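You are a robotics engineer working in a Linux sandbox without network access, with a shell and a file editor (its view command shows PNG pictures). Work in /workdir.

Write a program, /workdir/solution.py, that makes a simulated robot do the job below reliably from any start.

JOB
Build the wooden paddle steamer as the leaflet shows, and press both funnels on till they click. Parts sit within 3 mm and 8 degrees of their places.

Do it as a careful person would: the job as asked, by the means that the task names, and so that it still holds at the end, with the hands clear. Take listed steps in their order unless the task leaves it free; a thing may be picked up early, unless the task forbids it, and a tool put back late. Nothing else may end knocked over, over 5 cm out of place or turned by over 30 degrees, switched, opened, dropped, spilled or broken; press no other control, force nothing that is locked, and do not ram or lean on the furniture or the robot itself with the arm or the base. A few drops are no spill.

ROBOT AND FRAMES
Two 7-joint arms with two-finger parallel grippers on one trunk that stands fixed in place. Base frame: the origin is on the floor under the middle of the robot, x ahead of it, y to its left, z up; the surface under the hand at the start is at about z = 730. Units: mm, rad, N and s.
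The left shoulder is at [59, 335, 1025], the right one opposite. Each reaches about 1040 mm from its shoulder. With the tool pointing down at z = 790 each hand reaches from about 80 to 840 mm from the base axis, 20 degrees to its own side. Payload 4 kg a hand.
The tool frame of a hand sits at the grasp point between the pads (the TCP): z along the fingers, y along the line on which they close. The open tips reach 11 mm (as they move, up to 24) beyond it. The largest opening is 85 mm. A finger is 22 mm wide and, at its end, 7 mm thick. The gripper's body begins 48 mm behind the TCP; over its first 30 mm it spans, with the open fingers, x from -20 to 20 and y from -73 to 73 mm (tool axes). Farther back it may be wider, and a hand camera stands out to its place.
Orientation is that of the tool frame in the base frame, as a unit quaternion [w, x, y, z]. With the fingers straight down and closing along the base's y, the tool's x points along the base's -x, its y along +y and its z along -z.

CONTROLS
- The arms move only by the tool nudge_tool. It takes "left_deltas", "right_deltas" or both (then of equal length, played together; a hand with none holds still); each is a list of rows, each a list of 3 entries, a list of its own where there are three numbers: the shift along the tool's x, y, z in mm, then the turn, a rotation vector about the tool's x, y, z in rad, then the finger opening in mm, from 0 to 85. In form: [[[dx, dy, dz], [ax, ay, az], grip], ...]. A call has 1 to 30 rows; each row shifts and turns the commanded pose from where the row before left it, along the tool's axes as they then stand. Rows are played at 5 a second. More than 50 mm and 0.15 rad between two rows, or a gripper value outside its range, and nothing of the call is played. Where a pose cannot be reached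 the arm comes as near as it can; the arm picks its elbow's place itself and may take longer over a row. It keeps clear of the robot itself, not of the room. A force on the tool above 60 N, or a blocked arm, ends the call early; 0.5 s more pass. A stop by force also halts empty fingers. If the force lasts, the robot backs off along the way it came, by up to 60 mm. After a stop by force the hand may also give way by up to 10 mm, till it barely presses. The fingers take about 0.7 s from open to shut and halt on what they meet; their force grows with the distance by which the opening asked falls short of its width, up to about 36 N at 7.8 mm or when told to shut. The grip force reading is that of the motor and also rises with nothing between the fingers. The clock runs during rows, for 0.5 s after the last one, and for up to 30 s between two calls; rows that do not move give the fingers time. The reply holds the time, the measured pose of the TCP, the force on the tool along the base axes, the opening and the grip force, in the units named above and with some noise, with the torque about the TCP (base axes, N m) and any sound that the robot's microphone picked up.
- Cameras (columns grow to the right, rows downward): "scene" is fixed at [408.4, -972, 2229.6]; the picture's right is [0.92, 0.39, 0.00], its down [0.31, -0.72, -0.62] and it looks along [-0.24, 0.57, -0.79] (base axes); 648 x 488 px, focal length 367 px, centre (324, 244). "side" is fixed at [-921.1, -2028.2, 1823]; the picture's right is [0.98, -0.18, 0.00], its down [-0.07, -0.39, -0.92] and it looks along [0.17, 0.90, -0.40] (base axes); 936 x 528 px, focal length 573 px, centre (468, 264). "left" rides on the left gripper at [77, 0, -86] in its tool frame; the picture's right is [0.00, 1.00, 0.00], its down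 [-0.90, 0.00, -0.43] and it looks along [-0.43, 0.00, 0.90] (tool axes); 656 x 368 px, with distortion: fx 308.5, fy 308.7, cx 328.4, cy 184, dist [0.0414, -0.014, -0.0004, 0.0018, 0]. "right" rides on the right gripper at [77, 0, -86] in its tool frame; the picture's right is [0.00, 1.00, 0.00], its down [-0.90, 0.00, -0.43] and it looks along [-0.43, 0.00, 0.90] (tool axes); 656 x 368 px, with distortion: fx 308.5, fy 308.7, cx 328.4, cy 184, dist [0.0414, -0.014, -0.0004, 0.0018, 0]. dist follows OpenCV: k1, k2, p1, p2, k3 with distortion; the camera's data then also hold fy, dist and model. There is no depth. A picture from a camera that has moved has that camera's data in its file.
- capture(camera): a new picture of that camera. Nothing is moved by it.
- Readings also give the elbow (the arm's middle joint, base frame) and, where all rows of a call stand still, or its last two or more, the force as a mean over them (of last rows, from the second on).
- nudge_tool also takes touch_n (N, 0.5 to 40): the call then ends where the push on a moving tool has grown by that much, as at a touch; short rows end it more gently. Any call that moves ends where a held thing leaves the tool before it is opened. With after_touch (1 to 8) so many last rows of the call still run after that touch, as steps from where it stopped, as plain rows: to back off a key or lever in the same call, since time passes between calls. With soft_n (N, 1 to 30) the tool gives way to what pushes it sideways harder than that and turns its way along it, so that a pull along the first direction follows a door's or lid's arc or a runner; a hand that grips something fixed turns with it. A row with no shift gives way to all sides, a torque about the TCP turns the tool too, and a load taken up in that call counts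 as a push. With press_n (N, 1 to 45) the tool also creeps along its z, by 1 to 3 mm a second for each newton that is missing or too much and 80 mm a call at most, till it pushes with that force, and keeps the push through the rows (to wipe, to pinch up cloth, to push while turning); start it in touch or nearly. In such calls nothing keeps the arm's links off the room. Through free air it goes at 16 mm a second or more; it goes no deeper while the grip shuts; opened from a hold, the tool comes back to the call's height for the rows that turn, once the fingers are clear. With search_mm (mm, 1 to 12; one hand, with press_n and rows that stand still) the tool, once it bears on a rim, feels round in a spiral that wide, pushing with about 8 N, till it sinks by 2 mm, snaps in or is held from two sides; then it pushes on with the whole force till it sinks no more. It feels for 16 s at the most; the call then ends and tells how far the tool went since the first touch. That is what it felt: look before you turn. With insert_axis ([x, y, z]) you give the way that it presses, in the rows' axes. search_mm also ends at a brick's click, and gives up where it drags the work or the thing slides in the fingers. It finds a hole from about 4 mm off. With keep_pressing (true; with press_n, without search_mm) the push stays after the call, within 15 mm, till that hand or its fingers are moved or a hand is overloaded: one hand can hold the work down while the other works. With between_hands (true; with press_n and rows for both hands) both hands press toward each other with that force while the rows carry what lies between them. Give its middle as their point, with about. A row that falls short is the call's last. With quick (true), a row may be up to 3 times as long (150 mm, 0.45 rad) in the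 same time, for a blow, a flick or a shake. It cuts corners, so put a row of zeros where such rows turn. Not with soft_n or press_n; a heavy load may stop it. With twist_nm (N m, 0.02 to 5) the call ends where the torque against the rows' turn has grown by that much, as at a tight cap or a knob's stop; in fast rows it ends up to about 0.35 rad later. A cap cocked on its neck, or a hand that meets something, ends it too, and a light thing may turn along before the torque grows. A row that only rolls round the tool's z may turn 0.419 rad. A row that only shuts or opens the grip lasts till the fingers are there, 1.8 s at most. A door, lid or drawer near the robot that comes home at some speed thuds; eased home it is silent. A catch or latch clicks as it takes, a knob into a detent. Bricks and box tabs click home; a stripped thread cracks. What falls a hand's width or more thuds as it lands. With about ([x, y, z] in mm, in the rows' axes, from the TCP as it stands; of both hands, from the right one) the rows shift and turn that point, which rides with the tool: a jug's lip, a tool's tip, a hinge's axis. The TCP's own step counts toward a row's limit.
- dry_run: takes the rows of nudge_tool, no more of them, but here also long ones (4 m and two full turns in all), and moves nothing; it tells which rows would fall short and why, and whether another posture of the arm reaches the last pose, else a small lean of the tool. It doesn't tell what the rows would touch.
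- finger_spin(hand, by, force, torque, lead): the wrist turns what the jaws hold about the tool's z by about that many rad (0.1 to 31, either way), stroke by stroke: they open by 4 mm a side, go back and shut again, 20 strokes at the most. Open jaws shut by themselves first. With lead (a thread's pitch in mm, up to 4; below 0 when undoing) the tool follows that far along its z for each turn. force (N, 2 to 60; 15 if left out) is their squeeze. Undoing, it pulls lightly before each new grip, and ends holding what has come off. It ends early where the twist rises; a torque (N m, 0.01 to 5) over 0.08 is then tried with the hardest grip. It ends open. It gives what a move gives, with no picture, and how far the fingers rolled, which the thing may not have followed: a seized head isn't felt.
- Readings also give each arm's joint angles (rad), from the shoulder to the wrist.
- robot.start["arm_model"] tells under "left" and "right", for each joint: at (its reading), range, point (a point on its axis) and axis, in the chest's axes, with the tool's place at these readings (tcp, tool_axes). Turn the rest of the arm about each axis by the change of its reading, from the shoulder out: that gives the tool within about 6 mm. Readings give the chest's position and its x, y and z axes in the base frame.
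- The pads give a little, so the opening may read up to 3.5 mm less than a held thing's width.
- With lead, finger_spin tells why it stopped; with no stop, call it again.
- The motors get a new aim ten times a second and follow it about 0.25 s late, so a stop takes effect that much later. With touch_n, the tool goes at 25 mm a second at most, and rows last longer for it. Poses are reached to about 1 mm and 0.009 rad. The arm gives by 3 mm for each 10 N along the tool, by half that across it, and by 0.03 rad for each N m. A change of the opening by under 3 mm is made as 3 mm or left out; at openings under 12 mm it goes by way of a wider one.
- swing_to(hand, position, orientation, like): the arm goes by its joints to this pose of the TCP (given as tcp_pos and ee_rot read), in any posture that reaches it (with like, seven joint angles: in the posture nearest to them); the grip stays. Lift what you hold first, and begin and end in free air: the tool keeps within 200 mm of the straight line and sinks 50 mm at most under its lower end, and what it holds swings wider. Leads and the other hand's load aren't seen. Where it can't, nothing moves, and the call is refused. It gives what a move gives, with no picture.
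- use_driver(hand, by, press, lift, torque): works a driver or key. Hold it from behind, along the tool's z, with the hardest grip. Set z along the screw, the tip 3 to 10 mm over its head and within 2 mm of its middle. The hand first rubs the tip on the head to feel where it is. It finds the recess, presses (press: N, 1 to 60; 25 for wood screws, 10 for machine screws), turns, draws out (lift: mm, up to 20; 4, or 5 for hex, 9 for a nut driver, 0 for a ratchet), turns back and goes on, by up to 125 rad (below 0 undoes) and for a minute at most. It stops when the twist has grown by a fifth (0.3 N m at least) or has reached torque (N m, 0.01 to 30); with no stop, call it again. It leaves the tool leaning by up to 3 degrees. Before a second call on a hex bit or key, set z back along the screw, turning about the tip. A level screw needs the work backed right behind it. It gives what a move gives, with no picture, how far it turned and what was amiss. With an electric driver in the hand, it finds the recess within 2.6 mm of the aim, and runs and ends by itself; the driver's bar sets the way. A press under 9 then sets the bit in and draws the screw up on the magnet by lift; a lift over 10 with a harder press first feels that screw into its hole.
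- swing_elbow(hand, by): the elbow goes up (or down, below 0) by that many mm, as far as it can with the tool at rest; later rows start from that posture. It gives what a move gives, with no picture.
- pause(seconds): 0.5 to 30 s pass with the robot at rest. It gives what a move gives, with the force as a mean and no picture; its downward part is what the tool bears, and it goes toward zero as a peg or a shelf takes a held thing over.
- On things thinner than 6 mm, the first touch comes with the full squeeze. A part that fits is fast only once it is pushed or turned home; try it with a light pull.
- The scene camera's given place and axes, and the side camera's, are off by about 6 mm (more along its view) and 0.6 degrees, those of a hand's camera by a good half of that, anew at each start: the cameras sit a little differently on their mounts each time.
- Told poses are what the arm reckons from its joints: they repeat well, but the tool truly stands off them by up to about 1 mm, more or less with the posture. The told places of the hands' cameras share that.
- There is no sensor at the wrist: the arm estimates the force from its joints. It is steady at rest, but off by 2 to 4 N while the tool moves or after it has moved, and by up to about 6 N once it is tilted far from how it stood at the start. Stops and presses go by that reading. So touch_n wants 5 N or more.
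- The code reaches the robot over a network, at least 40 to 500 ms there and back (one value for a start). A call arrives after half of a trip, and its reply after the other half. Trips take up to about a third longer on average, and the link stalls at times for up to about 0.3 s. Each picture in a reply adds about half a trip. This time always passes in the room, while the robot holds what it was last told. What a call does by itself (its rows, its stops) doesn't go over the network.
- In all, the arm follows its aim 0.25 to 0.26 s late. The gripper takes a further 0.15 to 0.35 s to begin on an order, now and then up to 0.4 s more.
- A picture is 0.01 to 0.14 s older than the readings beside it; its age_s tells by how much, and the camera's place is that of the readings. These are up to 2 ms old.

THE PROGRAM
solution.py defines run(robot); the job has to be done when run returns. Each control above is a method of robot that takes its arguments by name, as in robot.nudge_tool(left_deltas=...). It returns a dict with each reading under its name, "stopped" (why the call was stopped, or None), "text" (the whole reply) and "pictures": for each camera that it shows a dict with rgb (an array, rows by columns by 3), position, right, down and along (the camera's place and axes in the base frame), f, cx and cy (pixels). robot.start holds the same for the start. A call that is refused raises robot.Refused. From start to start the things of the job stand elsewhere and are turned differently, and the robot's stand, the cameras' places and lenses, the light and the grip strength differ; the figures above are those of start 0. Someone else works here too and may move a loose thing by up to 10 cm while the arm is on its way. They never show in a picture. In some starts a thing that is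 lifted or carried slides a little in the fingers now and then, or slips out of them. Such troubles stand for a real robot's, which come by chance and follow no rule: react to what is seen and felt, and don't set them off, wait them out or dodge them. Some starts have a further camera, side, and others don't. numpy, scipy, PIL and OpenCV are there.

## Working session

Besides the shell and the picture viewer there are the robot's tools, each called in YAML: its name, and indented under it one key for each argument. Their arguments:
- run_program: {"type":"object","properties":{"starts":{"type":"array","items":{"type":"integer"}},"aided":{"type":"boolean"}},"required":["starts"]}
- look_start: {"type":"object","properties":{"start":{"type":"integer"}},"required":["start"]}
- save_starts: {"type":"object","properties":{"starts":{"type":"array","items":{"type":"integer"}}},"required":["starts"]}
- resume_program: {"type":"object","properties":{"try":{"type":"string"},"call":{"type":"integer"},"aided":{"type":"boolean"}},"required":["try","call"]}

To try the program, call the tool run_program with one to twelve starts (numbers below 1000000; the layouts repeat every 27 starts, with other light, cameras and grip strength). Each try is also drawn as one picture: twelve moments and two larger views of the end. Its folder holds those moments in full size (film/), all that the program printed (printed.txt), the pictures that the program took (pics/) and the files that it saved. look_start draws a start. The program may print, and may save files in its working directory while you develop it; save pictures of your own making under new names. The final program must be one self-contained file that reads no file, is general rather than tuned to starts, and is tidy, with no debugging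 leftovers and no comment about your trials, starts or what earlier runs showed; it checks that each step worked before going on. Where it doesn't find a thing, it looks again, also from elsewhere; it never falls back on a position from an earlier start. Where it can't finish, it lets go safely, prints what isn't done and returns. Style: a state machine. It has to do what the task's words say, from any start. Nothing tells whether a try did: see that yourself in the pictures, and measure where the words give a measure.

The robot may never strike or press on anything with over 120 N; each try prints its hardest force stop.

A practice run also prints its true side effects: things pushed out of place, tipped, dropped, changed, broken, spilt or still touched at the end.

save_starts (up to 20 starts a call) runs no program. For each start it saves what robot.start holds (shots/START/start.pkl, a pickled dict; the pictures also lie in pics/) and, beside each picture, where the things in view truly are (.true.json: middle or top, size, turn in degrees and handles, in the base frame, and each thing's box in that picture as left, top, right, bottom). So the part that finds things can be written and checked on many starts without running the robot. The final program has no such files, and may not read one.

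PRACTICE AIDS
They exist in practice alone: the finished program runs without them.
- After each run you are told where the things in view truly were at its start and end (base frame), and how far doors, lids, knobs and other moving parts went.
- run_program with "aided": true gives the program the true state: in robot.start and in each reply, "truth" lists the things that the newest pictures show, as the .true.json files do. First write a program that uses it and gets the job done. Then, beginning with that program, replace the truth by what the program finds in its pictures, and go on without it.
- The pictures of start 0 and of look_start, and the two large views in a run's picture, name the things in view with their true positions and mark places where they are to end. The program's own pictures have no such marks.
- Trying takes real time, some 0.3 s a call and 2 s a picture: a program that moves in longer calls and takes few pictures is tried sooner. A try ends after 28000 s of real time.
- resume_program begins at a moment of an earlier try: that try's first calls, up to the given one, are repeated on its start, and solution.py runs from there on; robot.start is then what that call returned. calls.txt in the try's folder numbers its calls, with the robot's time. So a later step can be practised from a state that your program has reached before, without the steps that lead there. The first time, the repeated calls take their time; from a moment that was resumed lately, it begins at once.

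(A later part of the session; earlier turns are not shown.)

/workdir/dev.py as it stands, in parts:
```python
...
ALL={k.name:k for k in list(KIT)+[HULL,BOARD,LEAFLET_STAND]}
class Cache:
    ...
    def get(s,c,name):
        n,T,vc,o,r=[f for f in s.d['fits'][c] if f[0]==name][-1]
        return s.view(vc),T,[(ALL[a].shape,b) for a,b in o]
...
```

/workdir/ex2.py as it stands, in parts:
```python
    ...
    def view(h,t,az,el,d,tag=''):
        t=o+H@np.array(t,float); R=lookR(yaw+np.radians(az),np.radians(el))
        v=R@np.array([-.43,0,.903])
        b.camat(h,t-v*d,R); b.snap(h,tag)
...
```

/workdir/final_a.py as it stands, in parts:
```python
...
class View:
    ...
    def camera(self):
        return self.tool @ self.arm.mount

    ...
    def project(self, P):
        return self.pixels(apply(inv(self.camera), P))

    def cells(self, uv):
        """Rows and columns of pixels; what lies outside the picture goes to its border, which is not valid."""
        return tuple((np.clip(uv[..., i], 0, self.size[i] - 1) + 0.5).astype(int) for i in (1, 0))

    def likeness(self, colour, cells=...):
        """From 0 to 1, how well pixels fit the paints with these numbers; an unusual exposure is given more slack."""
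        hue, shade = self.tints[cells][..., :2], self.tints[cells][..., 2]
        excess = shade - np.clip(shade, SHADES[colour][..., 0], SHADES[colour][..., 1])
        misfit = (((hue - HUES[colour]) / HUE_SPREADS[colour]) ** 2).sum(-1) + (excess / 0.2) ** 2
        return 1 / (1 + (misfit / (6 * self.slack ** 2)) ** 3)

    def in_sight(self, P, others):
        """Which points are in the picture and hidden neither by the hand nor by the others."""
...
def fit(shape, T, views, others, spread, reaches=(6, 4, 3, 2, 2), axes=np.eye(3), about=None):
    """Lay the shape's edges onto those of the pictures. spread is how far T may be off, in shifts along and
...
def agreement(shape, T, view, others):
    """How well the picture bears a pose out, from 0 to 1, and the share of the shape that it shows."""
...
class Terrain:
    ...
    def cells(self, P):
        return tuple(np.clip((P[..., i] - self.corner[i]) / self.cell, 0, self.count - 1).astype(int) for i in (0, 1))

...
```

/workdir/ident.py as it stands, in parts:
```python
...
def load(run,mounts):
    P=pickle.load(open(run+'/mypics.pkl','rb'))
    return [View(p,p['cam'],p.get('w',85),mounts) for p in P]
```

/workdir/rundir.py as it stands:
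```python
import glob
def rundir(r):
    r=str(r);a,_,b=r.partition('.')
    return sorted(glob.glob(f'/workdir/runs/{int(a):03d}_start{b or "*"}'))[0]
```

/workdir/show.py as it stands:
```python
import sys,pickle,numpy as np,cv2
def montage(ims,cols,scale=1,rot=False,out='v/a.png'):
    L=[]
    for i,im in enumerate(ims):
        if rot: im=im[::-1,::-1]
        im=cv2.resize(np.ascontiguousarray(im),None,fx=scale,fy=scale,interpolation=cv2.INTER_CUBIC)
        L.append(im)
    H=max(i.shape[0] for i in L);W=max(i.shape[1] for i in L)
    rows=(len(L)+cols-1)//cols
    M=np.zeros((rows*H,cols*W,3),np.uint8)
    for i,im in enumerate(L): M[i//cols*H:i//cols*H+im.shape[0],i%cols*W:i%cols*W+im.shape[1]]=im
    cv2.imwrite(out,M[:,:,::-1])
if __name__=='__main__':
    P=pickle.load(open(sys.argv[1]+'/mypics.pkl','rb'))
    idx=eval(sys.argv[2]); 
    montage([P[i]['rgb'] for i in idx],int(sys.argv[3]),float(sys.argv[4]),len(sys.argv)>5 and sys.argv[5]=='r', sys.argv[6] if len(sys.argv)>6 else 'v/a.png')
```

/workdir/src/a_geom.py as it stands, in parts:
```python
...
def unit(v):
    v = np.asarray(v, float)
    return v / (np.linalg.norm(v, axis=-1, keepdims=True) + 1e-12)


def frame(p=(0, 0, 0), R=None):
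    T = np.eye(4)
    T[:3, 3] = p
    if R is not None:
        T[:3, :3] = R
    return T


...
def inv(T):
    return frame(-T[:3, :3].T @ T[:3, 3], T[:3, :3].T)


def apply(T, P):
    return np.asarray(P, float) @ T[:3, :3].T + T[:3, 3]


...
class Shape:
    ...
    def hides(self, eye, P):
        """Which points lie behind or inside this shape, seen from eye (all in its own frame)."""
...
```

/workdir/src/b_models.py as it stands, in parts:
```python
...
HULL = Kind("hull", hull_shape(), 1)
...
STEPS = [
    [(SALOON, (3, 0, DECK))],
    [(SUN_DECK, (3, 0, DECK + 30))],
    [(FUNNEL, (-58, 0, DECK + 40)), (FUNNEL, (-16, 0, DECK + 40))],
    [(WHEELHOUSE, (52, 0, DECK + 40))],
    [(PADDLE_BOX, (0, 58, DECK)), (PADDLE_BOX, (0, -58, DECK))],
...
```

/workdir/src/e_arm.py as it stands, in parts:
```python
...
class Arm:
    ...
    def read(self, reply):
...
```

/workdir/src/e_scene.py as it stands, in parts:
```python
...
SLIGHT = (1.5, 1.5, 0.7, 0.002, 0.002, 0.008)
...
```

```bash
cd /workdir && cat src/c_view.py
```

```text
# ---------------------------------------------------------------- pictures

# Each paint against the board's blue: log(red/green) and log(blue/green), their spreads, and the range of log brightness.
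COLOURS = {
    "blue": ((0.0, 0.0), (0.07, 0.06), (-0.7, 0.4)),
    "white": ((0.3, -0.36), (0.085, 0.07), (0.2, 1.7)),
    "black": ((0.27, -0.24), (0.08, 0.07), (-2.2, -0.1)),
    "deck": ((0.52, -0.75), (0.1, 0.1), (0.1, 1.1)),
    "brown": ((0.56, -0.45), (0.09, 0.08), (-1.2, 0.0)),
    "wood": ((0.77, -1.0), (0.1, 0.14), (-1.0, 0.8)),
    "teak": ((0.82, -0.92), (0.11, 0.11), (-0.3, 0.8)),
    "yellow": ((0.71, -1.33), (0.12, 0.17), (-0.7, 0.7)),
    "red": ((1.5, -0.5), (0.3, 0.2), (-1.5, 0.0)),
    "green": ((-0.29, -0.63), (0.15, 0.12), (-1.2, 0.7)),
    "orange": ((1.17, -1.09), (0.17, 0.12), (-0.6, 0.8)),
}
USUAL_BOARD_TINT = np.array([-0.22, 0.25, 2.15])
HUES, HUE_SPREADS, SHADES = (np.array(column, np.float32) for column in zip(*COLOURS.values()))


def tints_of(rgb):
    """Hue and brightness with the camera's tone curve undone, so that shade leaves the hue alone."""
    rgb = np.clip(rgb, 0, 255)
    logs = np.log(rgb + 12) - 0.5 * np.log(285 - rgb)
    return np.dstack([logs[..., 0] - logs[..., 1], logs[..., 2] - logs[..., 1], logs.mean(2)])


def camera_frame(picture):
    axes = np.array([picture["right"], picture["down"], picture["along"]]).T
    return frame(picture["position"], Rotation.from_matrix(axes).as_matrix())


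class View:
    """One picture of a hand camera, freed of distortion, with the pose of the hand that took it."""

    def __init__(self, picture, arm):
        self.arm, self.hand = arm, hand_shape(min(round(arm.width), FULL_OPENING))
        self.tool = camera_frame(picture) @ inv(arm.told_mount)
        self.focal = np.array([picture["f"], picture.get("fy", picture["f"])], float)
        self.centre = np.array([picture["cx"], picture["cy"]], float)
        raw = np.asarray(picture["rgb"], np.float32)
        self.size = raw.shape[1::-1]
        lens = np.array([[self.focal[0], 0, self.centre[0]], [0, self.focal[1], self.centre[1]], [0, 0, 1]])
        u, v = cv2.initUndistortRectifyMap(lens, np.array(picture.get("dist", np.zeros(5)), float), None, lens,
                                           self.size, cv2.CV_32FC1)
        self.rgb = cv2.GaussianBlur(cv2.remap(raw, u, v, cv2.INTER_CUBIC, borderMode=cv2.BORDER_REPLICATE), (0, 0), 0.6)
        self.valid = (u > 3) & (v > 3) & (u < self.size[0] - 4) & (v < self.size[1] - 4)
        self.valid[[0, -1]] = self.valid[:, [0, -1]] = False
        tints = tints_of(self.rgb)
        board = (tints[..., 1] - tints[..., 0] > 0.21) & (tints[..., 1] > 0.08) & (tints[..., 2] > 1.2)
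        if board.mean() > 0.02:
            arm.board_tint = np.median(tints[board], axis=0)
        self.tints = (tints - arm.board_tint).astype(np.float32)
        self.slack = 1 + abs(float(arm.board_tint[2] - USUAL_BOARD_TINT[2]))
        self.novelty = np.ones(self.valid.shape, np.float32)

    @property
    def camera(self):
        return self.tool @ self.arm.mount

    def pixels(self, C):
        """Pixels of points in the camera's frame."""
        return C[..., :2] / np.maximum(C[..., 2:], 1e-3) * self.focal + self.centre

    def project(self, P):
        return self.pixels(apply(inv(self.camera), P))

    def cells(self, uv):
        """Rows and columns of pixels; what lies outside the picture goes to its border, which is not valid."""
        return tuple((np.clip(uv[..., i], 0, self.size[i] - 1) + 0.5).astype(int) for i in (1, 0))

    def likeness(self, colour, cells=...):
        """From 0 to 1, how well pixels fit the paints with these numbers; an unusual exposure is given more slack."""
        hue, shade = self.tints[cells][..., :2], self.tints[cells][..., 2]
        excess = shade - np.clip(shade, SHADES[colour][..., 0], SHADES[colour][..., 1])
        misfit = (((hue - HUES[colour]) / HUE_SPREADS[colour]) ** 2).sum(-1) + (excess / 0.2) ** 2
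        return 1 / (1 + (misfit / (6 * self.slack ** 2)) ** 3)

    def in_sight(self, P, others):
        """Which points are in the picture and hidden neither by the hand nor by the others."""
        seen = self.valid[self.cells(self.project(P))]
        eye = self.camera[:3, 3]
        for shape, pose in [(self.hand, self.tool)] + list(others):
            k = np.flatnonzero(seen)
            into = inv(pose)
            seen[k] = ~shape.hides(apply(into, eye), apply(into, P[k]))
        return seen

    def edges(self, shape, T, others=()):
        """Numbers of the shape's edge points that are in plain sight."""
        sight = unit(apply(inv(T), self.camera[:3, 3]) - shape.points)
        a, b = (sight * shape.n1).sum(1), (sight * shape.n2).sum(1)
        k = np.flatnonzero((a * b < 0) | (shape.sharp & (a > 0.12) & (b > 0.12)))
        if shape is self.hand:
            return k
        return k[self.in_sight(apply(T, shape.points[k]), [(shape, T)] + list(others))]

    def measure(self, shape, T, k, reach):
        """For edge points: their places, the pixels they move across their edge for 1 mm along each base
        axis, how many pixels off the picture's nearest edge lies, and how much that edge counts."""
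        camera = self.camera
        P = apply(T, shape.points[k])
        C = apply(inv(camera), P)
        uv = self.pixels(C)
        along = unit(self.project(P + 0.1 * shape.tangents[k] @ T[:3, :3].T) - uv)
        normal = along[:, ::-1] * (1, -1)
        g = normal * self.focal / C[:, 2:]
        pull = np.c_[g, -(g * C[:, :2]).sum(1) / C[:, 2]] @ camera[:3, :3].T

        steps = np.arange(-reach - 1.5, reach + 1.6, 0.5)
        line = uv[:, None] + normal[:, None] * steps[:, None]
        profile = 0
        for side in (-1, 0, 1):
            q = (line + side * along[:, None]).astype(np.float32)
            profile = profile + cv2.remap(self.rgb, q[..., 0], q[..., 1], cv2.INTER_CUBIC,
                                          borderMode=cv2.BORDER_REPLICATE) / 3
        level = profile[:, 2:].mean(2) + profile[:, :-2].mean(2)
        slope = np.linalg.norm(profile[:, 2:] - profile[:, :-2], axis=2) * np.sqrt(200 / (abs(level) + 50))
        before, middle, after = slope[:, :-2], slope[:, 1:-1], slope[:, 2:]
        merit = ((middle >= before) & (middle > after)) * np.minimum(middle, 50)
        best = (merit * np.exp(-0.5 * (steps[2:-2] / (0.7 * reach)) ** 2)).argmax(1)
        pick = np.arange(len(k)), best
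        bend = np.minimum(before[pick] - 2 * middle[pick] + after[pick], -1e-6)
        offset = steps[2:-2][best] + np.clip(0.25 * (before[pick] - after[pick]) / bend, -0.5, 0.5)
        return P, pull, offset, np.clip((merit[pick] - 6) / 20, 0, 1)

    def outline(self, C):
        return cv2.convexHull(np.clip(self.pixels(C), -5000, 5000).round().astype(np.int32))

    def cover(self, things):
        """The pixels that these shapes cover, at their poses."""
        mask = np.zeros(self.valid.shape, np.uint8)
        for shape, pose in things:
            into = inv(self.camera) @ pose
            for corners, *_ in shape.solids:
                C = apply(into, corners)
                if C[:, 2].min() > 5:
                    cv2.fillConvexPoly(mask, self.outline(C), 1)
        return cv2.dilate(mask, np.ones((5, 5), np.uint8)) > 0

    def discount(self, things):
        """Let the pixels count less that show just what these shapes would show there."""
        paints = np.full(self.valid.shape, -1, np.int16)
        for shape, pose in sorted(things, key=lambda thing: thing[1][2, 3]):
            into = inv(self.camera) @ pose
            for corners, normal, colour in shape.faces:
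                C = apply(into, corners)
                if C[:, 2].min() > 5 and C[0] @ into[:3, :3] @ normal < 0:
                    cv2.fillConvexPoly(paints, self.outline(C), list(COLOURS).index(colour))
        self.novelty = (1 - 0.5 * (paints >= 0) * self.likeness(paints)).astype(np.float32)

    @cached_property
    def grain(self):
        """The direction of the edges, as doubled angles, with a length of up to 1."""
        gx, gy = (cv2.Sobel(self.rgb, -1, *order, scale=0.125) for order in ((1, 0), (0, 1)))
        field = np.dstack([(gy * gy - gx * gx).sum(2), -2 * (gx * gy).sum(2)])
        field *= 100 / (abs(self.rgb.mean(2, keepdims=True)) + 25)
        length = np.linalg.norm(field, axis=2, keepdims=True) + 1e-3
        return field / length * np.clip((np.sqrt(length) - 6) / 14, 0, 1)


def edge_weights(shape, k, offset, strength, reach):
    return shape.weights[k] * strength / (1 + (offset / (0.25 * reach)) ** 2) / 1.5


def fit(shape, T, views, others, spread, reaches=(6, 4, 3, 2, 2), axes=np.eye(3), about=None):
    """Lay the shape's edges onto those of the pictures. spread is how far T may be off, in shifts along and
    turns about the given axes. Returns the pose and the covariance of its shift and turn in the base frame."""
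    about = apply(T, shape.middle) if about is None else about
    both = np.kron(np.eye(2), axes)
    prior = both @ np.diag(np.asarray(spread, float) ** -2) @ both.T
    change, pose = np.zeros(6), T
    for i, reach in enumerate(reaches):
        if i % 2 == 0:
            seen = [view.edges(shape, pose, others) for view in views]
        A, b = prior.copy(), -prior @ change
        for view, k in zip(views, seen):
            if len(k):
                P, pull, offset, strength = view.measure(shape, pose, k, reach)
                J = np.c_[pull, np.cross(P - about - change[:3], pull)]
                weight = edge_weights(shape, k, offset, strength, reach)
                A, b = A + J.T @ (J * weight[:, None]), b + J.T @ (weight * offset)
        change = change + np.linalg.solve(A, b)
        pose = twisted(T, change, about)
    return pose, np.linalg.inv(A)


def outlined(shape, T, view, others):
    """For the edge points in sight: how well the picture shows an edge there, and how much each counts."""
    k = view.edges(shape, T, others)
    if not len(k):
        return np.zeros((2, 0))
    _, _, offset, strength = view.measure(shape, T, k, 2)
    sight = apply(inv(T), view.camera[:3, 3]) - shape.points[k]
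    plain = ((sight * shape.n1[k]).sum(1) * (sight * shape.n2[k]).sum(1) < 0) | shape.painted[k]
    return (abs(offset) < 1.0) * strength, shape.weights[k] * (0.2 + plain)


def agreement(shape, T, view, others):
    """How well the picture bears a pose out, from 0 to 1, and the share of the shape that it shows."""
    P, normals, colours = shape.paint
    sight = unit(apply(inv(T), view.camera[:3, 3]) - P)
    weight = np.maximum((sight * normals).sum(1), 0)
    facing = np.flatnonzero((weight > 0.1) & ~shape.hides(apply(inv(T), view.camera[:3, 3]), P))
    seen = facing[view.in_sight(apply(T, P[facing]), others)]
    edged, counts = outlined(shape, T, view, others)
    if len(seen) < 5 or len(edged) < 5:
        return 0.0, 0.0
    cells = view.cells(view.project(apply(T, P[seen])))
    painted = np.average(view.likeness(colours[seen], cells) * view.novelty[cells], weights=weight[seen])
    return painted * np.average(edged, weights=counts), weight[seen].sum() / weight[facing].sum()


def shifts_in_picture(view, step, count):
    """A square grid of shifts across the camera's line of sight."""
    grid = step * np.arange(-count, count + 1)
    return [view.camera[:3, :2] @ shift for shift in product(grid, grid)]


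def resting(shape, R, x, y, floor):
    """The pose in which the shape, turned by R, has its middle over (x, y) and rests at this height."""
    middle = R @ shape.middle
    return frame((x - middle[0], y - middle[1], floor - (shape.corners @ R[2]).min()), R)


def rough_scores(view, shape, attitudes, spots, step, taken):
    """How well each of these attitudes on each of these spots fits the picture's colours and edges."""
    into, scores = inv(view.camera), np.zeros((len(attitudes), len(spots)), np.float32)
    C = apply(into, spots + EZ * min(shape.radius, 25) / 2)
    free = (view.valid & ~view.cover([(view.hand, view.tool)] + taken)).astype(np.float32)
    inside = np.flatnonzero((C[:, 2] > 40) & (abs(view.pixels(C) - view.centre) < np.array(view.size) / 2 + 30).all(1))
    if not len(inside):
        return scores
    C = C[inside]
    blur = max(1.0, 0.45 * step * view.focal[0] / np.median(C[:, 2]))
    P, normals, colours = (a[:90] for a in shape.paint)
    used, colours = np.unique(colours, return_inverse=True)
    painted = np.stack([cv2.GaussianBlur(view.likeness(c) * view.novelty * free, (0, 0), blur) for c in used], -1)
    grain = cv2.GaussianBlur(view.grain * free[..., None], (0, 0), blur) * (0.6 + 0.7 * blur)
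    reach = int(0.3 * min(shape.radius, 60) * view.focal[0] / np.median(C[:, 2])) * 2 + 1
    inside = inside[cv2.dilate(painted.max(2), np.ones((reach, reach)))[view.cells(view.pixels(C))] > 0.4]
    k = np.random.default_rng(0).permutation(np.flatnonzero(~shape.buried))
    k = np.r_[k[shape.sharp[k]][:110], k[~shape.sharp[k]][:110]]
    share = np.where(shape.sharp[k], shape.weights[shape.sharp].sum() / max(shape.sharp[k].sum(), 1),
                     shape.weights[~shape.sharp].sum() / max((~shape.sharp[k]).sum(), 1)).astype(np.float32)
    origins = apply(into, spots[inside]).astype(np.float32)
    for i, R in enumerate(attitudes):
        pose = frame(R=into[:3, :3]) @ resting(shape, R, 0, 0, 0)

        def turned(vectors):
            return (vectors @ pose[:3, :3].T).astype(np.float32)

        def facing(points, directions):
            return -(origins @ turned(directions).T + (points * turned(directions)).sum(1))

        def mean(values, weights, cells):
            seen = free[cells] * weights
            return (values * seen).sum(1) / (0.7 * seen.sum(1) + 0.3 * weights.sum(1) + 1e-6)

        points = apply(pose, P).astype(np.float32)
        cells = view.cells(view.pixels(origins[:, None] + points))
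        colour = mean(painted[cells + (colours,)], np.maximum(facing(points, normals), 0), cells)
        points, tangents = apply(pose, shape.points[k]).astype(np.float32), turned(shape.tangents[k])
        a, b = facing(points, shape.n1[k]), facing(points, shape.n2[k])
        C = origins[:, None] + points
        cells = view.cells(view.pixels(C))
        dx, dy = (tangents[:, j] - C[..., j] / C[..., 2] * tangents[:, 2] for j in (0, 1))
        field = grain[cells]
        along = (field[..., 0] * (dx * dx - dy * dy) + field[..., 1] * 2 * dx * dy) / (dx * dx + dy * dy + 1e-6)
        outline = mean(np.minimum(along, 0.8), share * ((a * b < 0) + 0.5 * (shape.sharp[k] & (a > 0) & (b > 0))), cells)
        scores[i, inside] = colour * (outline + 0.05)
    return scores


def guesses(views, shape, attitudes, spots, step, taken, count):
    """The poses, out of these attitudes on these spots, that best fit the pictures."""
    scores, found = sum(rough_scores(view, shape, attitudes, spots, step, taken) for view in views), []
    while len(found) < count and scores.max() > 0.03:
        i, j = np.unravel_index(scores.argmax(), scores.shape)
        found.append(resting(shape, attitudes[i], *spots[j]))
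        alike = np.array([np.trace(R.T @ attitudes[i]) > 2.8 for R in attitudes])
        distance = np.linalg.norm(spots - spots[j], axis=1)
        scores[np.ix_(alike, distance < 3 * step)] = 0
        scores[:, distance < shape.radius / 2] *= 0.8
    return found


def aim_flag(pose, views, others):
    """An upright flagstaff's pose, turned about its pole to where the pictures show its flag."""
    P, normals, colours = FLAG.paint

    def redness(turn):
        T, total = pose @ yawed(turn), 0
        for view, seen in zip(views, [view.in_sight(apply(T, P[:150]), others) for view in views]):
            sight = apply(inv(T), view.camera[:3, 3]) - P[:150]
            area = np.maximum((sight * normals[:150]).sum(1), 0) / np.linalg.norm(sight, axis=1) ** 3
            total += (area * seen) @ (view.likeness(colours[0], view.cells(view.project(apply(T, P[:150])))) - 0.15)
        return total

    def whole(turn):
        return sum(agreement(FLAGSTAFF.shape, pose @ yawed(turn), view, others)[0] for view in views)

    turn = max(np.radians(np.arange(-180, 180, 6)), key=redness)
    if redness(turn) > 1.3 * max(redness(0), 0) and whole(turn) > 0.8 * whole(0):
        pose = pose @ yawed(turn)
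    flag = fit(FLAG, pose, views, others, (0.5, 0.5, 1, 0.002, 0.002, 0.15), (4, 3, 2, 2), about=apply(pose, FLAG.middle * EZ))[0]
    return pose @ yawed(yaw_of(inv(pose) @ flag))


def find_foot(pose, views, others):
    """A capstan's pose, turned end over end if need be: its ends differ only by the dark hole in its foot."""
    height, evidence = CAPSTAN.shape.corners[:, 2].max(), 0
    for view, end in product(views, (-1, 1)):
        P = apply(pose, at(np.vstack([circle(1.5, n=8), circle(6.2, n=16)]), height * (end > 0)))
        sight = view.camera[:3, 3] - P[0]
        facing = unit(sight) @ pose[:3, 2]
        if end * facing > 0.15 and view.in_sight(P, others).all():
            shade = view.tints[view.cells(view.project(P))][:, 2]
            evidence += (np.median(shade[:8]) - np.median(shade[8:]) + 0.35) * facing / (sight @ sight)
    return pose if evidence >= 0 else pose @ frame(height * EZ, rot(np.pi * EX))


def find_pads(arm, views):
    """Shift the camera on the hand to where its pictures show the finger pads."""
    view, spread = views[-1], (2, 2, 2, 0.001, 0.001, 0.001)

    def tried(shift):
        pose = fit(view.hand, shifted(view.tool, shift), [view], [], spread, (5, 4, 3, 2))[0]
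        held = inv(view.tool) @ pose
        return sum(np.dot(*outlined(v.hand, v.tool @ held, v, [])) for v in views), held

    shifts = [shift + depth * view.camera[:3, 2] for shift in shifts_in_picture(view, 2.7, 3) for depth in range(-15, 16, 5)]
    held = max(map(tried, shifts), key=rating)[1]
    arm.mount = inv(held) @ arm.mount


def calibrate(arm, views, shape, T):
    """Find how the camera truly sits on the hand, from pictures of one thing and of the finger pads.
    Returns the thing's pose."""
    loose = np.array([8, 8, 8, 0.04, 0.04, 0.04])
    wobble = np.diag([0.4, 0.4, 0.4, 0.001, 0.001, 0.001]) ** 2
    pad_error = np.diag([0.5, 0.2, 0.5, 0.01, 0.02, 0.01]) ** 2
    find_pads(arm, views)
    for count in (1, 1, 0):
        A = np.diag(1 / np.r_[20, 20, 5, 0.003, 0.003, 0.1, 5, 5, 5, 0.02, 0.02, 0.02] ** 2)
        b = np.zeros(12)
        b[3:5] = -A[3, 3] * rotvec(T[:3, :3] @ rot(-EZ * yaw_of(T)))[:2]
        for view in views:
            R, middle = view.tool[:3, :3], apply(T, shape.middle)
            both = np.kron(np.eye(2), R)
            fits = [fit(shape, shifted(T, shift), [view], [], loose, (7, 5, 3, 2) if count else (2, 2))
                    for shift in shifts_in_picture(view, 5, count)]
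            thing = max(fits, key=lambda entry: agreement(shape, entry[0], view, [])[0])
            pads = fit(view.hand, view.tool, [view], [], loose, (3, 2, 2), about=view.tool[:3, 3])
            for (seen, spread), pose, about, own, error in (
                    (thing, T, middle, 1, wobble),
                    (pads, view.tool, view.tool[:3, 3], 0, len(views) * both @ pad_error @ both.T)):
                change = np.r_[apply(seen @ inv(pose), about) - about, rotvec(seen[:3, :3] @ pose[:3, :3].T)]
                lever = np.cross(R.T, about - view.tool[:3, 3]).T
                J = np.c_[own * np.eye(6), -np.block([[R, lever], [0 * R, R]])]
                weight = np.linalg.inv(spread + error)
                A, b = A + J.T @ weight @ J, b + J.T @ weight @ change
        step = np.linalg.solve(A, b)
        T = twisted(T, step[:6], apply(T, shape.middle))
        arm.mount = twisted(arm.mount, step[6:], np.zeros(3))
    return T
```

```bash
cd /workdir && cat tr.py; echo -----; cat cache.py; echo ----; cat dev.py; grep -n "off (" runs/036_start56/log.txt | head -5
```

```text
from dev import *
import re
TN={'steamer funnel':'funnel','steamer hull':'hull','steamer project board':'board'}
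def truths(C,c,name):
    t=C.log[c][2].get('truth') or []
    if isinstance(t,dict): t=t.get('things',[])
    return [x for x in t if TN.get(x['name'],x['name'])==name]
def held_events(run):
    C=Cache(run);L=open(rundir(run)+'/log.txt').read().splitlines();out=[]
    for l in L:
        c=int(l[1:].split()[0])
        if ' == ' in l: name=re.search(r'== (.*) (left|right)',l)[1]
        if '] width' in l: ref=c+1
        if '] held ' in l and c in C.d['fits']: out.append((name,ref,c,l))
    return C,out
def in_tool(C,c,name):
    v=C.d['views'][c];T=truths(C,c,name)
    if not T: return None
    t=min(T,key=lambda t:np.linalg.norm(t['centre']-v['pose'][:3,3]))
    return apply(inv(v['pose']),t['centre']),t['tilt'],t['yaw']
if __name__=='__main__':
  for run in sys.argv[1:]:
    C,E=held_events(run)
    for name,ref,c,l in E:
        a,b=in_tool(C,ref,name),in_tool(C,c,name)
        if a is None or b is None: print(run,c,name,'no truth');continue
        m=re.search(r'held (\S+) (\(.*?\)) (\S+) (\(.*?\))',l);d=b[0]-a[0]
        if np.linalg.norm(d)>1.8 or float(m[3])>1.12*float(m[1]) or b[1]>1: print(run,c,name,'true',d.round(1),'tilt',b[1],'|',m[1],m[3],m[4])
-----
"""cache.py RUN: keep every (shape name, pose, view, others, score) of a replay"""
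from rep import *
run=sys.argv[1];job=replay(run)
ALL={k.name:k for k in list(PARTS)+[HULL,BOARD,HOLDER,LEAFLET_STAND]};nm={id(k.shape):n for n,k in ALL.items()}
R=Replay(run);out=dict(views={},fits={})
for c,v in VIEWS.items():
    i=c;p=R.log[i][2]['pictures'][v.arm.name]
    w=[w for w in range(86) if hand_shape(w) is v.hand][0]
    out['views'][c]=dict(p=p,file=R.files[i,v.arm.name],arm=v.arm.name,mount=v.arm.mount,told=v.arm.told_mount,width=w,tint=v.arm.board_tint)
vid={id(v):c for c,v in VIEWS.items()}
for c,L in FITS.items():
    for sh,T,v,o,r in L: out['fits'].setdefault(c,[]).append((nm[id(sh)],T,vid[id(v)],[(nm[id(a)],b) for a,b in o],r))
pickle.dump(out,open(f'cache{run}.pkl','wb'))
----
import glob,pickle,json,sys,time
for _f in sorted(glob.glob('/workdir/src/[a-z]_*.py')): exec(compile(open(_f).read(),_f,'exec'))
from show import montage
from rundir import rundir
VERBOSE.append(1)
np.set_printoptions(suppress=True,linewidth=170,precision=2)
MOUNT = frame((77, 0, -86), rot(-EY * 0.445) @ np.array([[0, -1, 0], [1, 0, 0], [0, 0, 1.0]]))
class FakeArm:
    def __init__(s,name): s.name=name;s.width=85;s.told_mount=MOUNT.copy();s.mount=MOUNT.copy();s.board_tint=np.array([-.22,.25,2.1])
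KINDS={'steamer hull':HULL,'saloon block':SALOON,'sun deck':SUN_DECK,'wheelhouse':WHEELHOUSE,'paddle box':PADDLE_BOX,'lifeboat':LIFEBOAT,'capstan':CAPSTAN,'mast':MAST,'flagstaff':FLAGSTAFF,'steamer funnel':FUNNEL,'mast holder':HOLDER,'steamer project board':BOARD}
def truth(n):
    out=[]
    for cam in('scene','side','left','right'):
        try: L=json.load(open(f'/workdir/shots/{n}/pics/000_{cam}.true.json'))['things']
        except FileNotFoundError: continue
        for t in L:
            if t['name'] not in KINDS: continue
            k=KINDS[t['name']];c=np.array(t['centre']);a=np.radians(t['yaw'])
            T=planar(c[0],c[1],761 if k in(MAST,FLAGSTAFF) else 739,a)
            if k is FLAGSTAFF: T=T@frame((8.4,0,0))
            if not any(k is k2 and apart(T,T2)[0]<3 for k2,T2 in out): out.append((k,T))
    return out
def overlay(v,items,sc=2,others=None):
    im=cv2.resize(np.clip(v.rgb,0,255).astype(np.uint8),None,fx=sc,fy=sc,interpolation=cv2.INTER_CUBIC)
    for sh,T in items:
        k=v.edges(sh,T,[o for o in (items if others is None else others) if o[1] is not T])
        for q in v.project(apply(T,sh.points[k])): cv2.circle(im,tuple(np.round(((q+.5)*sc-.5)*8).astype(int)),7,(255,0,255),-1,cv2.LINE_AA,3)
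    return im
def run_views(run):
    arms={h:FakeArm(h) for h in('left','right')};V=[]
    for p in pickle.load(open(f'/workdir/runs/{run}/mypics.pkl','rb')):
        a=arms[p['cam']];a.width=p.get('w',85);V.append(View(p,a))
    return V,arms
def shot_views(n):
    s=pickle.load(open(f'/workdir/shots/{n}/start.pkl','rb'))
    return [View(s['pictures'][h],FakeArm(h)) for h in('left','right')],s
def fake_arms():
    A=[FakeArm('left'),FakeArm('right')]
    for a,g in zip(A,(1,-1)): a.shoulder=np.array([60,330*g,1025.])
    return A
def layout(n):
    H=[T for k,T in truth(n) if k is HULL][0];H0=[T for k,T in truth(0) if k is HULL][0]
    return [(k,H@inv(H0)@T) for k,T in truth(0)]+[(LEAFLET_STAND,H@frame((0,231.7,-9)))],H
ALL={k.name:k for k in list(KIT)+[HULL,BOARD,LEAFLET_STAND]}
class Cache:
    def __init__(s,run):
        s.v={}
        if run==12: s.d=pickle.load(open(f'/workdir/cache{run}.pkl','rb'));return
        d=rundir(run);s.d=pickle.load(open(d+'/kept.pkl','rb'));s.log=pickle.load(open(d+'/rec.pkl','rb'))
        F=[f for f in sorted(glob.glob(d+'/pics/*.png'),key=lambda f:int(f.split('/')[-1].split('_')[0])) if '/000' not in f]
        for i,(n,a,r) in enumerate(s.log):
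            for c,p in r['pictures'].items():
                if i:
                    f=F.pop(0)
                    if i in s.d['views']: s.d['views'][i].update(p=p,file=f)
        first=min([c for c in s.d['fits'] if any(f[0]=='saloon block' for f in s.d['fits'][c])]+[10**6])
        for c,v in s.d['views'].items():
            later=[w for e,w in s.d['views'].items() if e>first and w['arm']==v['arm']]
            if later: v['mount']=later[0]['mount']
    def view(s,c):
        if c not in s.v:
            d=s.d['views'][c];a=FakeArm(d['arm']);a.mount=d['mount'];a.told_mount=d['told'];a.width=d['width'];a.board_tint=d["tint"] if d["tint"][2]<3.5 else a.board_tint
            s.v[c]=View(dict(d['p'],rgb=cv2.imread(d['file'])[:,:,::-1].copy()),a)
        return s.v[c]
    def get(s,c,name):
        n,T,vc,o,r=[f for f in s.d['fits'][c] if f[0]==name][-1]
        return s.view(vc),T,[(ALL[a].shape,b) for a,b in o]
def zoom(v,sh,T,o=(),sc=3,pad=12,label='',dots=True):
    uv=v.project(apply(T,sh.corners));a=np.clip(uv.min(0)-pad,0,v.size).astype(int)*sc;b=np.clip(uv.max(0)+pad,0,v.size).astype(int)*sc
    keep=v.rgb;v.rgb=255*(np.clip(v.rgb,0,255)/255)**.7
    im=overlay(v,[(sh,T)] if dots else [],sc,o)[a[1]:b[1],a[0]:b[0]].copy();v.rgb=keep
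    if im.size==0: im=np.zeros((30,30,3),np.uint8)
    cv2.putText(im,label,(3,16),0,.55,(255,255,0),2);return im
def identify(build,par,free,obs,reaches=(6,5,4,3,3,2,2,2)):
    """obs: list of [view,T,others,spread(6),axes]"""
    par=dict(par);par0=dict(par);ch=[np.zeros(6) for o in obs]
    for reach in reaches:
        sh=build(par);a,b=(np.array([l[i] for l in sh.lines]) for i in(0,1))
        cnt=np.maximum(1,np.round(np.linalg.norm(b-a,axis=1)/sh.spacing)).astype(int);kk=np.repeat(np.arange(len(a)),cnt);t=np.concatenate([(np.arange(c)+.5)/c for c in cnt])[:,None]
        dP=[]
        for n in free:
            s2=build({**par,n:par[n]+1e-3});a2,b2=(np.array([l[i] for l in s2.lines]) for i in(0,1));dP.append((a2[kk]*(1-t)+b2[kk]*t-sh.points)/1e-3)
        dP=np.array(dP);N=len(free)+6*len(obs);A=np.zeros((N,N));B=np.zeros(N);res=[]
        A[range(len(free)),range(len(free))]=1/9;B[:len(free)]=[(par0[n]-par[n])/9 for n in free]
        for i,(v,T,o,sp,ax) in enumerate(obs):
            k=v.edges(sh,T,o);P,pull,off,st=v.measure(sh,T,k,reach);J=np.zeros((len(k),N));q=slice(len(free)+6*i,len(free)+6*i+6)
            J[:,:len(free)]=np.einsum('pkj,kj->kp',dP[:,k],pull@T[:3,:3]);J[:,q]=np.c_[pull,np.cross(P-apply(T,sh.middle),pull)]
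            w=edge_weights(sh,k,off,st,reach);A+=J.T@(J*w[:,None]);B+=J.T@(w*off);res.append(np.sqrt((w*off**2).sum()/w.sum()))
            both=np.kron(np.eye(2),ax);pr=both@np.diag(np.array(sp,float)**-2)@both.T;A[q,q]+=pr;B[q]-=pr@ch[i]
        d=np.linalg.solve(A,B);sd=np.sqrt(np.diag(np.linalg.inv(A)))
        for j,n in enumerate(free): par[n]+=d[j]
        for i,o in enumerate(obs):
            e=d[len(free)+6*i:][:6];ch[i]+=e;o[1]=twisted(o[1],e,apply(o[1],sh.middle))
    print('res',np.array(res));print(', '.join(f'{n}={par[n]:.3f}({sd[j]:.2f})' for j,n in enumerate(free)));print(np.array(ch)*[1,1,1,57,57,57])
    return par
40:[42 101s]    off (-0.9 -0.1 87.4|-0.4 -0.0 -0.5)
43:[44 103s]    off (-0.4 0.8 66.6|0.1 -0.1 -0.2)
49:[47 110s]    off (0.0 0.3 -0.2|0.0 -0.1 0.0)
89:[83 168s]    off (-0.9 -0.3 56.0|-0.1 0.4 -0.2)
92:[85 170s]    off (1.2 0.7 36.0|-0.2 -0.1 0.2)
```

```bash
cd /workdir && cat > t53.py <<'EOF'
from tr import *
VERBOSE.clear()
out=[]
SEATS=[(k,np.array(s,float)) for st in STEPS for k,s in st]
for r in sys.argv[2:]:
    C=Cache(r);L=open(rundir(r)+'/log.txt').read().splitlines()
    sights=sorted({int(l[1:].split()[0]) for l in L if '   off (' in l})
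    for c in sights:
        F=[f for f in C.d['fits'].get(c,[]) if f[0]=='hull']
        if not F: continue
        _,H,vc,o,_=max(F,key=lambda f:f[4][0]);v=C.view(vc)
        items=[(ALL[a],b) for a,b in o]
        for k,s in SEATS:
            mine=[i for i,(a,b) in enumerate(items) if a is k and np.linalg.norm(apply(inv(H),b[:3,3])-s)<0.05]
            near=[i for i,(a,b) in enumerate(items) if a is k and np.linalg.norm((apply(inv(H),b[:3,3])-s)[:2])<15]
            if near and not mine: continue
            T=items[mine[0]][1] if mine else H@frame(s)
            sc=[(a.shape,b) for i,(a,b) in enumerate(items) if i not in mine]+[(HULL.shape,H)]
            s0,sh=agreement(k.shape,T,v,sc)
            if sh<0.3: continue
            P=fit(k.shape,T,[v],sc,SLIGHT,(4,3,2,2))[0]
            s1,_=agreement(k.shape,P,v,sc)
            Pp,n,col=k.shape.paint;sight=unit(apply(inv(T),v.camera[:3,3])-Pp);w=np.maximum((sight*n).sum(1),0)
            fac=np.flatnonzero((w>.1)&~k.shape.hides(apply(inv(T),v.camera[:3,3]),Pp));seen=fac[v.in_sight(apply(T,Pp[fac]),sc)]
            paint=np.average(v.likeness(col[seen],v.cells(v.project(apply(T,Pp[seen])))),weights=w[seen])
            out.append((r,c,k.name,bool(mine),sh,s0,s1,paint))
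        C.v.clear()
pickle.dump(out,open(sys.argv[1],'wb'))
EOF
(time python t53.py sA.pkl 24.24 24.25 24.26 24.27 24.28 24.29 24.30 24.31 24.32 24.33 24.34 ) 2>&1 | tail -4 &
python t53.py sB.pkl 24.35 32.1008 32.1014 32.102 32.2004 32.2023 32.2035 32.2052 36.50 36.56; wait
cat > t54.py <<'EOF'
import pickle,numpy as np
D=pickle.load(open('sA.pkl','rb'))+pickle.load(open('sB.pkl','rb'))
np.set_printoptions(precision=2,suppress=True,linewidth=170)
for k in dict.fromkeys(d[2] for d in D):
    for there in (True,False):
        X=np.array([d[4:] for d in D if d[2]==k and d[3]==there and d[4]>.6])
        if len(X): print(k,there,len(X),'score',np.percentile(X[:,2],[0,2,10,50,90,98,100]),'paint',np.percentile(X[:,3],[0,2,10,50,90,98,100]))
for d in sorted([d for d in D if d[3] and d[4]>.6],key=lambda d:d[6])[:15]: print(d[:3],np.array(d[4:]))
EOF
python t54.py
```

```text
real	0m39.519s
user	0m38.029s
sys	0m1.010s
paddle box True 133 score [0.23 0.37 0.49 0.59 0.69 0.75 0.85] paint [0.59 0.64 0.74 0.82 0.99 1.   1.  ]
paddle box False 412 score [0.   0.   0.   0.01 0.12 0.37 0.46] paint [0.23 0.35 0.44 0.56 0.78 0.93 1.  ]
funnel True 210 score [0.04 0.49 0.58 0.75 0.95 0.96 0.98] paint [0.54 0.72 0.82 0.91 0.97 1.   1.  ]
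funnel False 172 score [0.   0.   0.   0.   0.01 0.03 0.09] paint [0.   0.   0.   0.07 0.39 0.48 0.49]
sun deck True 44 score [0.46 0.48 0.56 0.69 0.79 0.84 0.87] paint [0.65 0.7  0.8  0.95 0.98 0.99 0.99]
sun deck False 15 score [0.   0.   0.01 0.01 0.05 0.08 0.09] paint [0.04 0.04 0.04 0.09 0.19 0.21 0.21]
wheelhouse True 77 score [0.15 0.17 0.39 0.58 0.74 0.79 0.82] paint [0.44 0.48 0.69 0.81 0.9  0.92 0.92]
wheelhouse False 81 score [0.   0.   0.   0.   0.   0.01 0.01] paint [0.   0.   0.   0.01 0.08 0.16 0.19]
lifeboat True 65 score [0.43 0.46 0.61 0.74 0.85 0.87 0.87] paint [0.65 0.68 0.79 0.88 0.92 0.93 0.94]
lifeboat False 67 score [0.   0.   0.   0.   0.01 0.01 0.02] paint [0.02 0.03 0.03 0.06 0.2  0.34 0.39]
flagstaff False 49 score [0.   0.   0.   0.01 0.03 0.03 0.04] paint [0.07 0.07 0.11 0.24 0.55 0.62 0.87]
capstan True 58 score [0.45 0.51 0.58 0.67 0.78 0.83 0.85] paint [0.85 0.85 0.88 0.92 0.95 0.97 0.98]
capstan False 104 score [0.   0.   0.   0.   0.   0.01 0.01] paint [0.   0.   0.01 0.02 0.07 0.09 0.11]
mast False 43 score [0.   0.   0.   0.01 0.02 0.03 0.03] paint [0.02 0.04 0.1  0.3  0.43 0.49 0.51]
('24.24', 193, 'funnel') [0.7  0.02 0.04 0.9 ]
('24.31', 184, 'wheelhouse') [0.73 0.12 0.15 0.76]
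('24.24', 193, 'wheelhouse') [0.65 0.09 0.16 0.44]
('24.35', 205, 'wheelhouse') [0.6  0.12 0.18 0.59]
('24.29', 260, 'paddle box') [0.71 0.18 0.23 0.78]
('32.102', 153, 'wheelhouse') [0.79 0.22 0.28 0.61]
('32.102', 155, 'wheelhouse') [0.63 0.17 0.29 0.47]
('24.33', 205, 'wheelhouse') [0.91 0.26 0.33 0.8 ]
('24.34', 180, 'wheelhouse') [0.62 0.12 0.35 0.5 ]
('24.30', 174, 'wheelhouse') [0.72 0.21 0.36 0.76]
('24.29', 260, 'paddle box') [0.73 0.32 0.37 0.84]
('24.30', 238, 'paddle box') [0.94 0.31 0.37 0.75]
('24.30', 238, 'paddle box') [0.9  0.3  0.38 0.77]
('32.2035', 260, 'funnel') [0.6  0.25 0.38 0.54]
('24.25', 188, 'wheelhouse') [0.69 0.35 0.41 0.68]
```

```bash
cd /workdir && cat > t55.py <<'EOF'
import pickle,glob,numpy as np
np.set_printoptions(precision=1,suppress=True,linewidth=170)
for f in sorted(glob.glob('runs/*/rec.pkl')):
    L=pickle.load(open(f,'rb'));H={}
    for n,a,r in L:
        t=r.get('truth') or []
        if isinstance(t,dict): t=t.get('things',[])
        for x in t:
            if x['name'] in('steamer hull','mast holder'): H.setdefault(x['name'],[]).append(np.r_[x['centre'],x['yaw']])
    if H: print(f[5:-8],{k[:4]:np.ptp(v,axis=0) for k,v in H.items()})
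EOF
python t55.py | sed 's/array//g' | tail -50; cat runs/03[45]*/printed.txt | sort | uniq -c; grep -h TROUBLE runs/0{15,18,24,32}*/log.txt | sed 's/^\[[^]]*\] //; s/(.*//' | sort | uniq -c
```

```text
015_start10 {'stea': ([1., 0., 0., 0.]), 'mast': ([0., 0., 0., 0.])}
015_start11 {'stea': ([1., 0., 0., 0.]), 'mast': ([0., 0., 0., 0.])}
015_start12 {'stea': ([1., 0., 0., 0.]), 'mast': ([0., 0., 0., 0.])}
015_start13 {'stea': ([1., 1., 0., 0.]), 'mast': ([0., 0., 0., 0.])}
015_start14 {'stea': ([1., 0., 0., 0.]), 'mast': ([1., 0., 0., 0.])}
015_start7 {'stea': ([0., 0., 0., 0.]), 'mast': ([0., 0., 0., 0.])}
015_start8 {'stea': ([0., 0., 0., 0.]), 'mast': ([0., 0., 0., 0.])}
015_start9 {'stea': ([0., 0., 0., 0.]), 'mast': ([0., 0., 0., 0.])}
016_start11 {'stea': ([1., 0., 0., 0.]), 'mast': ([0., 1., 0., 0.])}
016_start13 {'stea': ([1., 0., 0., 0.]), 'mast': ([0., 0., 0., 0.])}
016_start4 {'stea': ([0., 0., 0., 0.]), 'mast': ([1., 0., 0., 1.])}
016_start9 {'stea': ([1., 0., 0., 0.]), 'mast': ([0., 0., 0., 0.])}
017_start0 {'stea': ([ 7., 15.,  1.,  0.]), 'mast': ([0., 0., 0., 0.])}
017_start1 {'stea': ([0., 0., 0., 0.]), 'mast': ([0., 0., 0., 0.])}
017_start2 {'stea': ([0., 0., 0., 0.]), 'mast': ([0., 0., 0., 0.])}
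017_start3 {'stea': ([1., 0., 0., 0.]), 'mast': ([0., 0., 0., 0.])}
021_start1 {'stea': ([0., 0., 0., 0.]), 'mast': ([0., 0., 0., 0.])}
021_start2 {'stea': ([0., 0., 0., 0.]), 'mast': ([0., 0., 0., 0.])}
021_start21 {'stea': ([1., 0., 0., 0.]), 'mast': ([0., 0., 0., 0.])}
021_start23 {'stea': ([1., 1., 0., 0.]), 'mast': ([0., 0., 0., 0.])}
022_start1 {'stea': ([0., 0., 0., 0.]), 'mast': ([0., 0., 0., 0.])}
022_start3 {'stea': ([1., 0., 0., 0.]), 'mast': ([0., 1., 0., 0.])}
023_start1 {'stea': ([1., 0., 0., 0.]), 'mast': ([0., 0., 0., 0.])}
023_start4 {'stea': ([0., 0., 0., 0.]), 'mast': ([0., 0., 0., 0.])}
023_start5 {'stea': ([1., 0., 0., 0.]), 'mast': ([1., 1., 0., 0.])}
023_start6 {'stea': ([0., 0., 0., 0.]), 'mast': ([0., 0., 0., 0.])}
025_start10 {'stea': ([1., 0., 0., 0.]), 'mast': ([1., 0., 0., 0.])}
025_start11 {'stea': ([1., 0., 0., 0.]), 'mast': ([0., 0., 0., 0.])}
025_start12 {'stea': ([1., 0., 0., 0.]), 'mast': ([0., 1., 0., 0.])}
025_start7 {'stea': ([0., 0., 0., 0.]), 'mast': ([0., 0., 0., 1.])}
025_start8 {'stea': ([1., 0., 0., 0.]), 'mast': ([0., 0., 0., 0.])}
025_start9 {'stea': ([0., 0., 0., 0.]), 'mast': ([0., 0., 0., 0.])}
026_start9 {'stea': ([0., 0., 0., 0.]), 'mast': ([0., 0., 0., 0.])}
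027_start9 {'stea': ([0., 0., 0., 0.]), 'mast': ([0., 0., 0., 0.])}
028_start11 {'stea': ([1., 1., 0., 0.]), 'mast': ([0., 1., 0., 0.])}
028_start12 {'stea': ([0., 0., 0., 0.]), 'mast': ([0., 0., 0., 0.])}
028_start7 {'stea': ([3., 1., 0., 0.]), 'mast': ([0., 0., 0., 0.])}
028_start9 {'stea': ([1., 0., 0., 0.]), 'mast': ([0., 0., 0., 0.])}
033_start12 {'stea': ([0., 0., 0., 0.]), 'mast': ([1., 2., 0., 0.])}
033_start7 {'stea': ([0., 0., 0., 0.]), 'mast': ([0., 1., 0., 0.])}
036_start50 {'stea': ([1., 0., 0., 0.]), 'mast': ([1., 1., 0., 0.])}
036_start56 {'stea': ([0., 0., 0., 0.]), 'mast': ([0., 0., 0., 0.])}
     24 The steamer is built.
      1 approach: the capstan is not where it was
      3 approach: the paddle box is not where it was
      2 carry: the part slipped out of the fingers
      1 grasp: the fingers did not get down round the part
      1 inspect: the lifeboat has left its place
      1 release: the flagstaff does not yet stand as the leaflet shows
      1 TROUBLE approach the mast is not where it was 
      2 TROUBLE approach the paddle box is not where it was 
      2 TROUBLE approach the saloon block is not where it was 
      1 TROUBLE approach the wheelhouse is not where it was 
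      4 TROUBLE carry the part slipped out of the fingers 
      8 TROUBLE choose no grip was found 
      1 TROUBLE choose no grip was found None
      1 TROUBLE grasp the capstan is not between the fingers 
      1 TROUBLE grasp the fingers did not get down round the part 
      3 TROUBLE recover the left arm finds no way 
      2 TROUBLE release the flagstaff does not yet stand as the leaflet shows 
      2 TROUBLE release the flagstaff is not seen in its place 
      1 TROUBLE release the paddle box is not seen in its place 
      7 TROUBLE survey the left arm finds no way 
```

```bash
cd /workdir && (python t53.py sC.pkl 18.15 18.16 18.17 18.18 18.19 18.20 18.21 18.22 21.21 21.23 &  python t53.py sD.pkl 15.7 15.8 15.9 15.10 15.11 15.12 15.13 15.14 33.7 33.12; wait); cat > t54.py <<'EOF'
import pickle,numpy as np
D=sum((pickle.load(open(f's{c}.pkl','rb')) for c in 'ABCD'),[])
np.set_printoptions(precision=2,suppress=True,linewidth=170)
P=[d for d in D if d[3] and d[4]>.5];print(len(P))
for d in sorted(P,key=lambda d:d[6])[:22]: print(d[:3],np.array(d[4:]))
EOF
python t54.py; grep -h "] inspect" runs/0{24,32,33,36}*/log.txt | awk '{print $(NF-1), $NF, $4}' | sort -n | awk '$2>0.5' | head -8
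```

```text
0.26 0.6 sun
0.31 1.0 capstan
0.32 1.0 capstan
0.33 1.0 paddle
0.34 1.0 capstan
0.34 1.0 capstan
0.34 1.0 funnel
0.35 1.0 capstanTraceback (most recent call last):
  File "/workdir/t53.py", line 6, in <module>
    C=Cache(r);L=open(rundir(r)+'/log.txt').read().splitlines()
  File "/workdir/dev.py", line 54, in __init__
    f=F.pop(0)
IndexError: pop from empty list
Traceback (most recent call last):
  File "/workdir/t54.py", line 2, in <module>
    D=sum((pickle.load(open(f's{c}.pkl','rb')) for c in 'ABCD'),[])
  File "/workdir/t54.py", line 2, in <genexpr>
    D=sum((pickle.load(open(f's{c}.pkl','rb')) for c in 'ABCD'),[])
                       ~~~~^^^^^^^^^^^^^^^^^^
FileNotFoundError: [Errno 2] No such file or directory: 'sD.pkl'
```

```bash
cd /workdir && sed -i "s/'ABCD'/'ABC'/" t54.py && python t54.py
```

```text
1046
('24.24', 193, 'funnel') [0.7  0.02 0.04 0.9 ]
('18.17', 178, 'wheelhouse') [0.51 0.08 0.07 0.57]
('18.21', 260, 'wheelhouse') [0.66 0.05 0.08 0.54]
('18.17', 173, 'funnel') [0.73 0.11 0.13 0.81]
('18.17', 173, 'wheelhouse') [0.76 0.06 0.13 0.7 ]
('32.2052', 188, 'wheelhouse') [0.5  0.06 0.13 0.47]
('18.21', 260, 'funnel') [0.68 0.04 0.14 0.92]
('24.31', 184, 'wheelhouse') [0.73 0.12 0.15 0.76]
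('18.17', 171, 'wheelhouse') [1.   0.06 0.15 0.75]
('24.31', 187, 'wheelhouse') [0.56 0.16 0.16 0.66]
('24.24', 193, 'wheelhouse') [0.65 0.09 0.16 0.44]
('24.30', 177, 'wheelhouse') [0.52 0.08 0.17 0.47]
('18.19', 266, 'lifeboat') [1.   0.2  0.18 0.75]
('24.35', 205, 'wheelhouse') [0.6  0.12 0.18 0.59]
('18.17', 171, 'funnel') [1.   0.1  0.18 0.85]
('32.2035', 85, 'sun deck') [0.55 0.17 0.19 0.47]
('24.29', 260, 'funnel') [0.6  0.03 0.2  0.83]
('24.29', 260, 'paddle box') [0.71 0.18 0.23 0.78]
('32.2035', 83, 'sun deck') [0.6  0.23 0.23 0.58]
('18.20', 178, 'wheelhouse') [0.56 0.09 0.23 0.57]
('18.20', 178, 'funnel') [0.63 0.23 0.23 0.96]
('18.19', 263, 'lifeboat') [1.   0.25 0.25 0.79]
```

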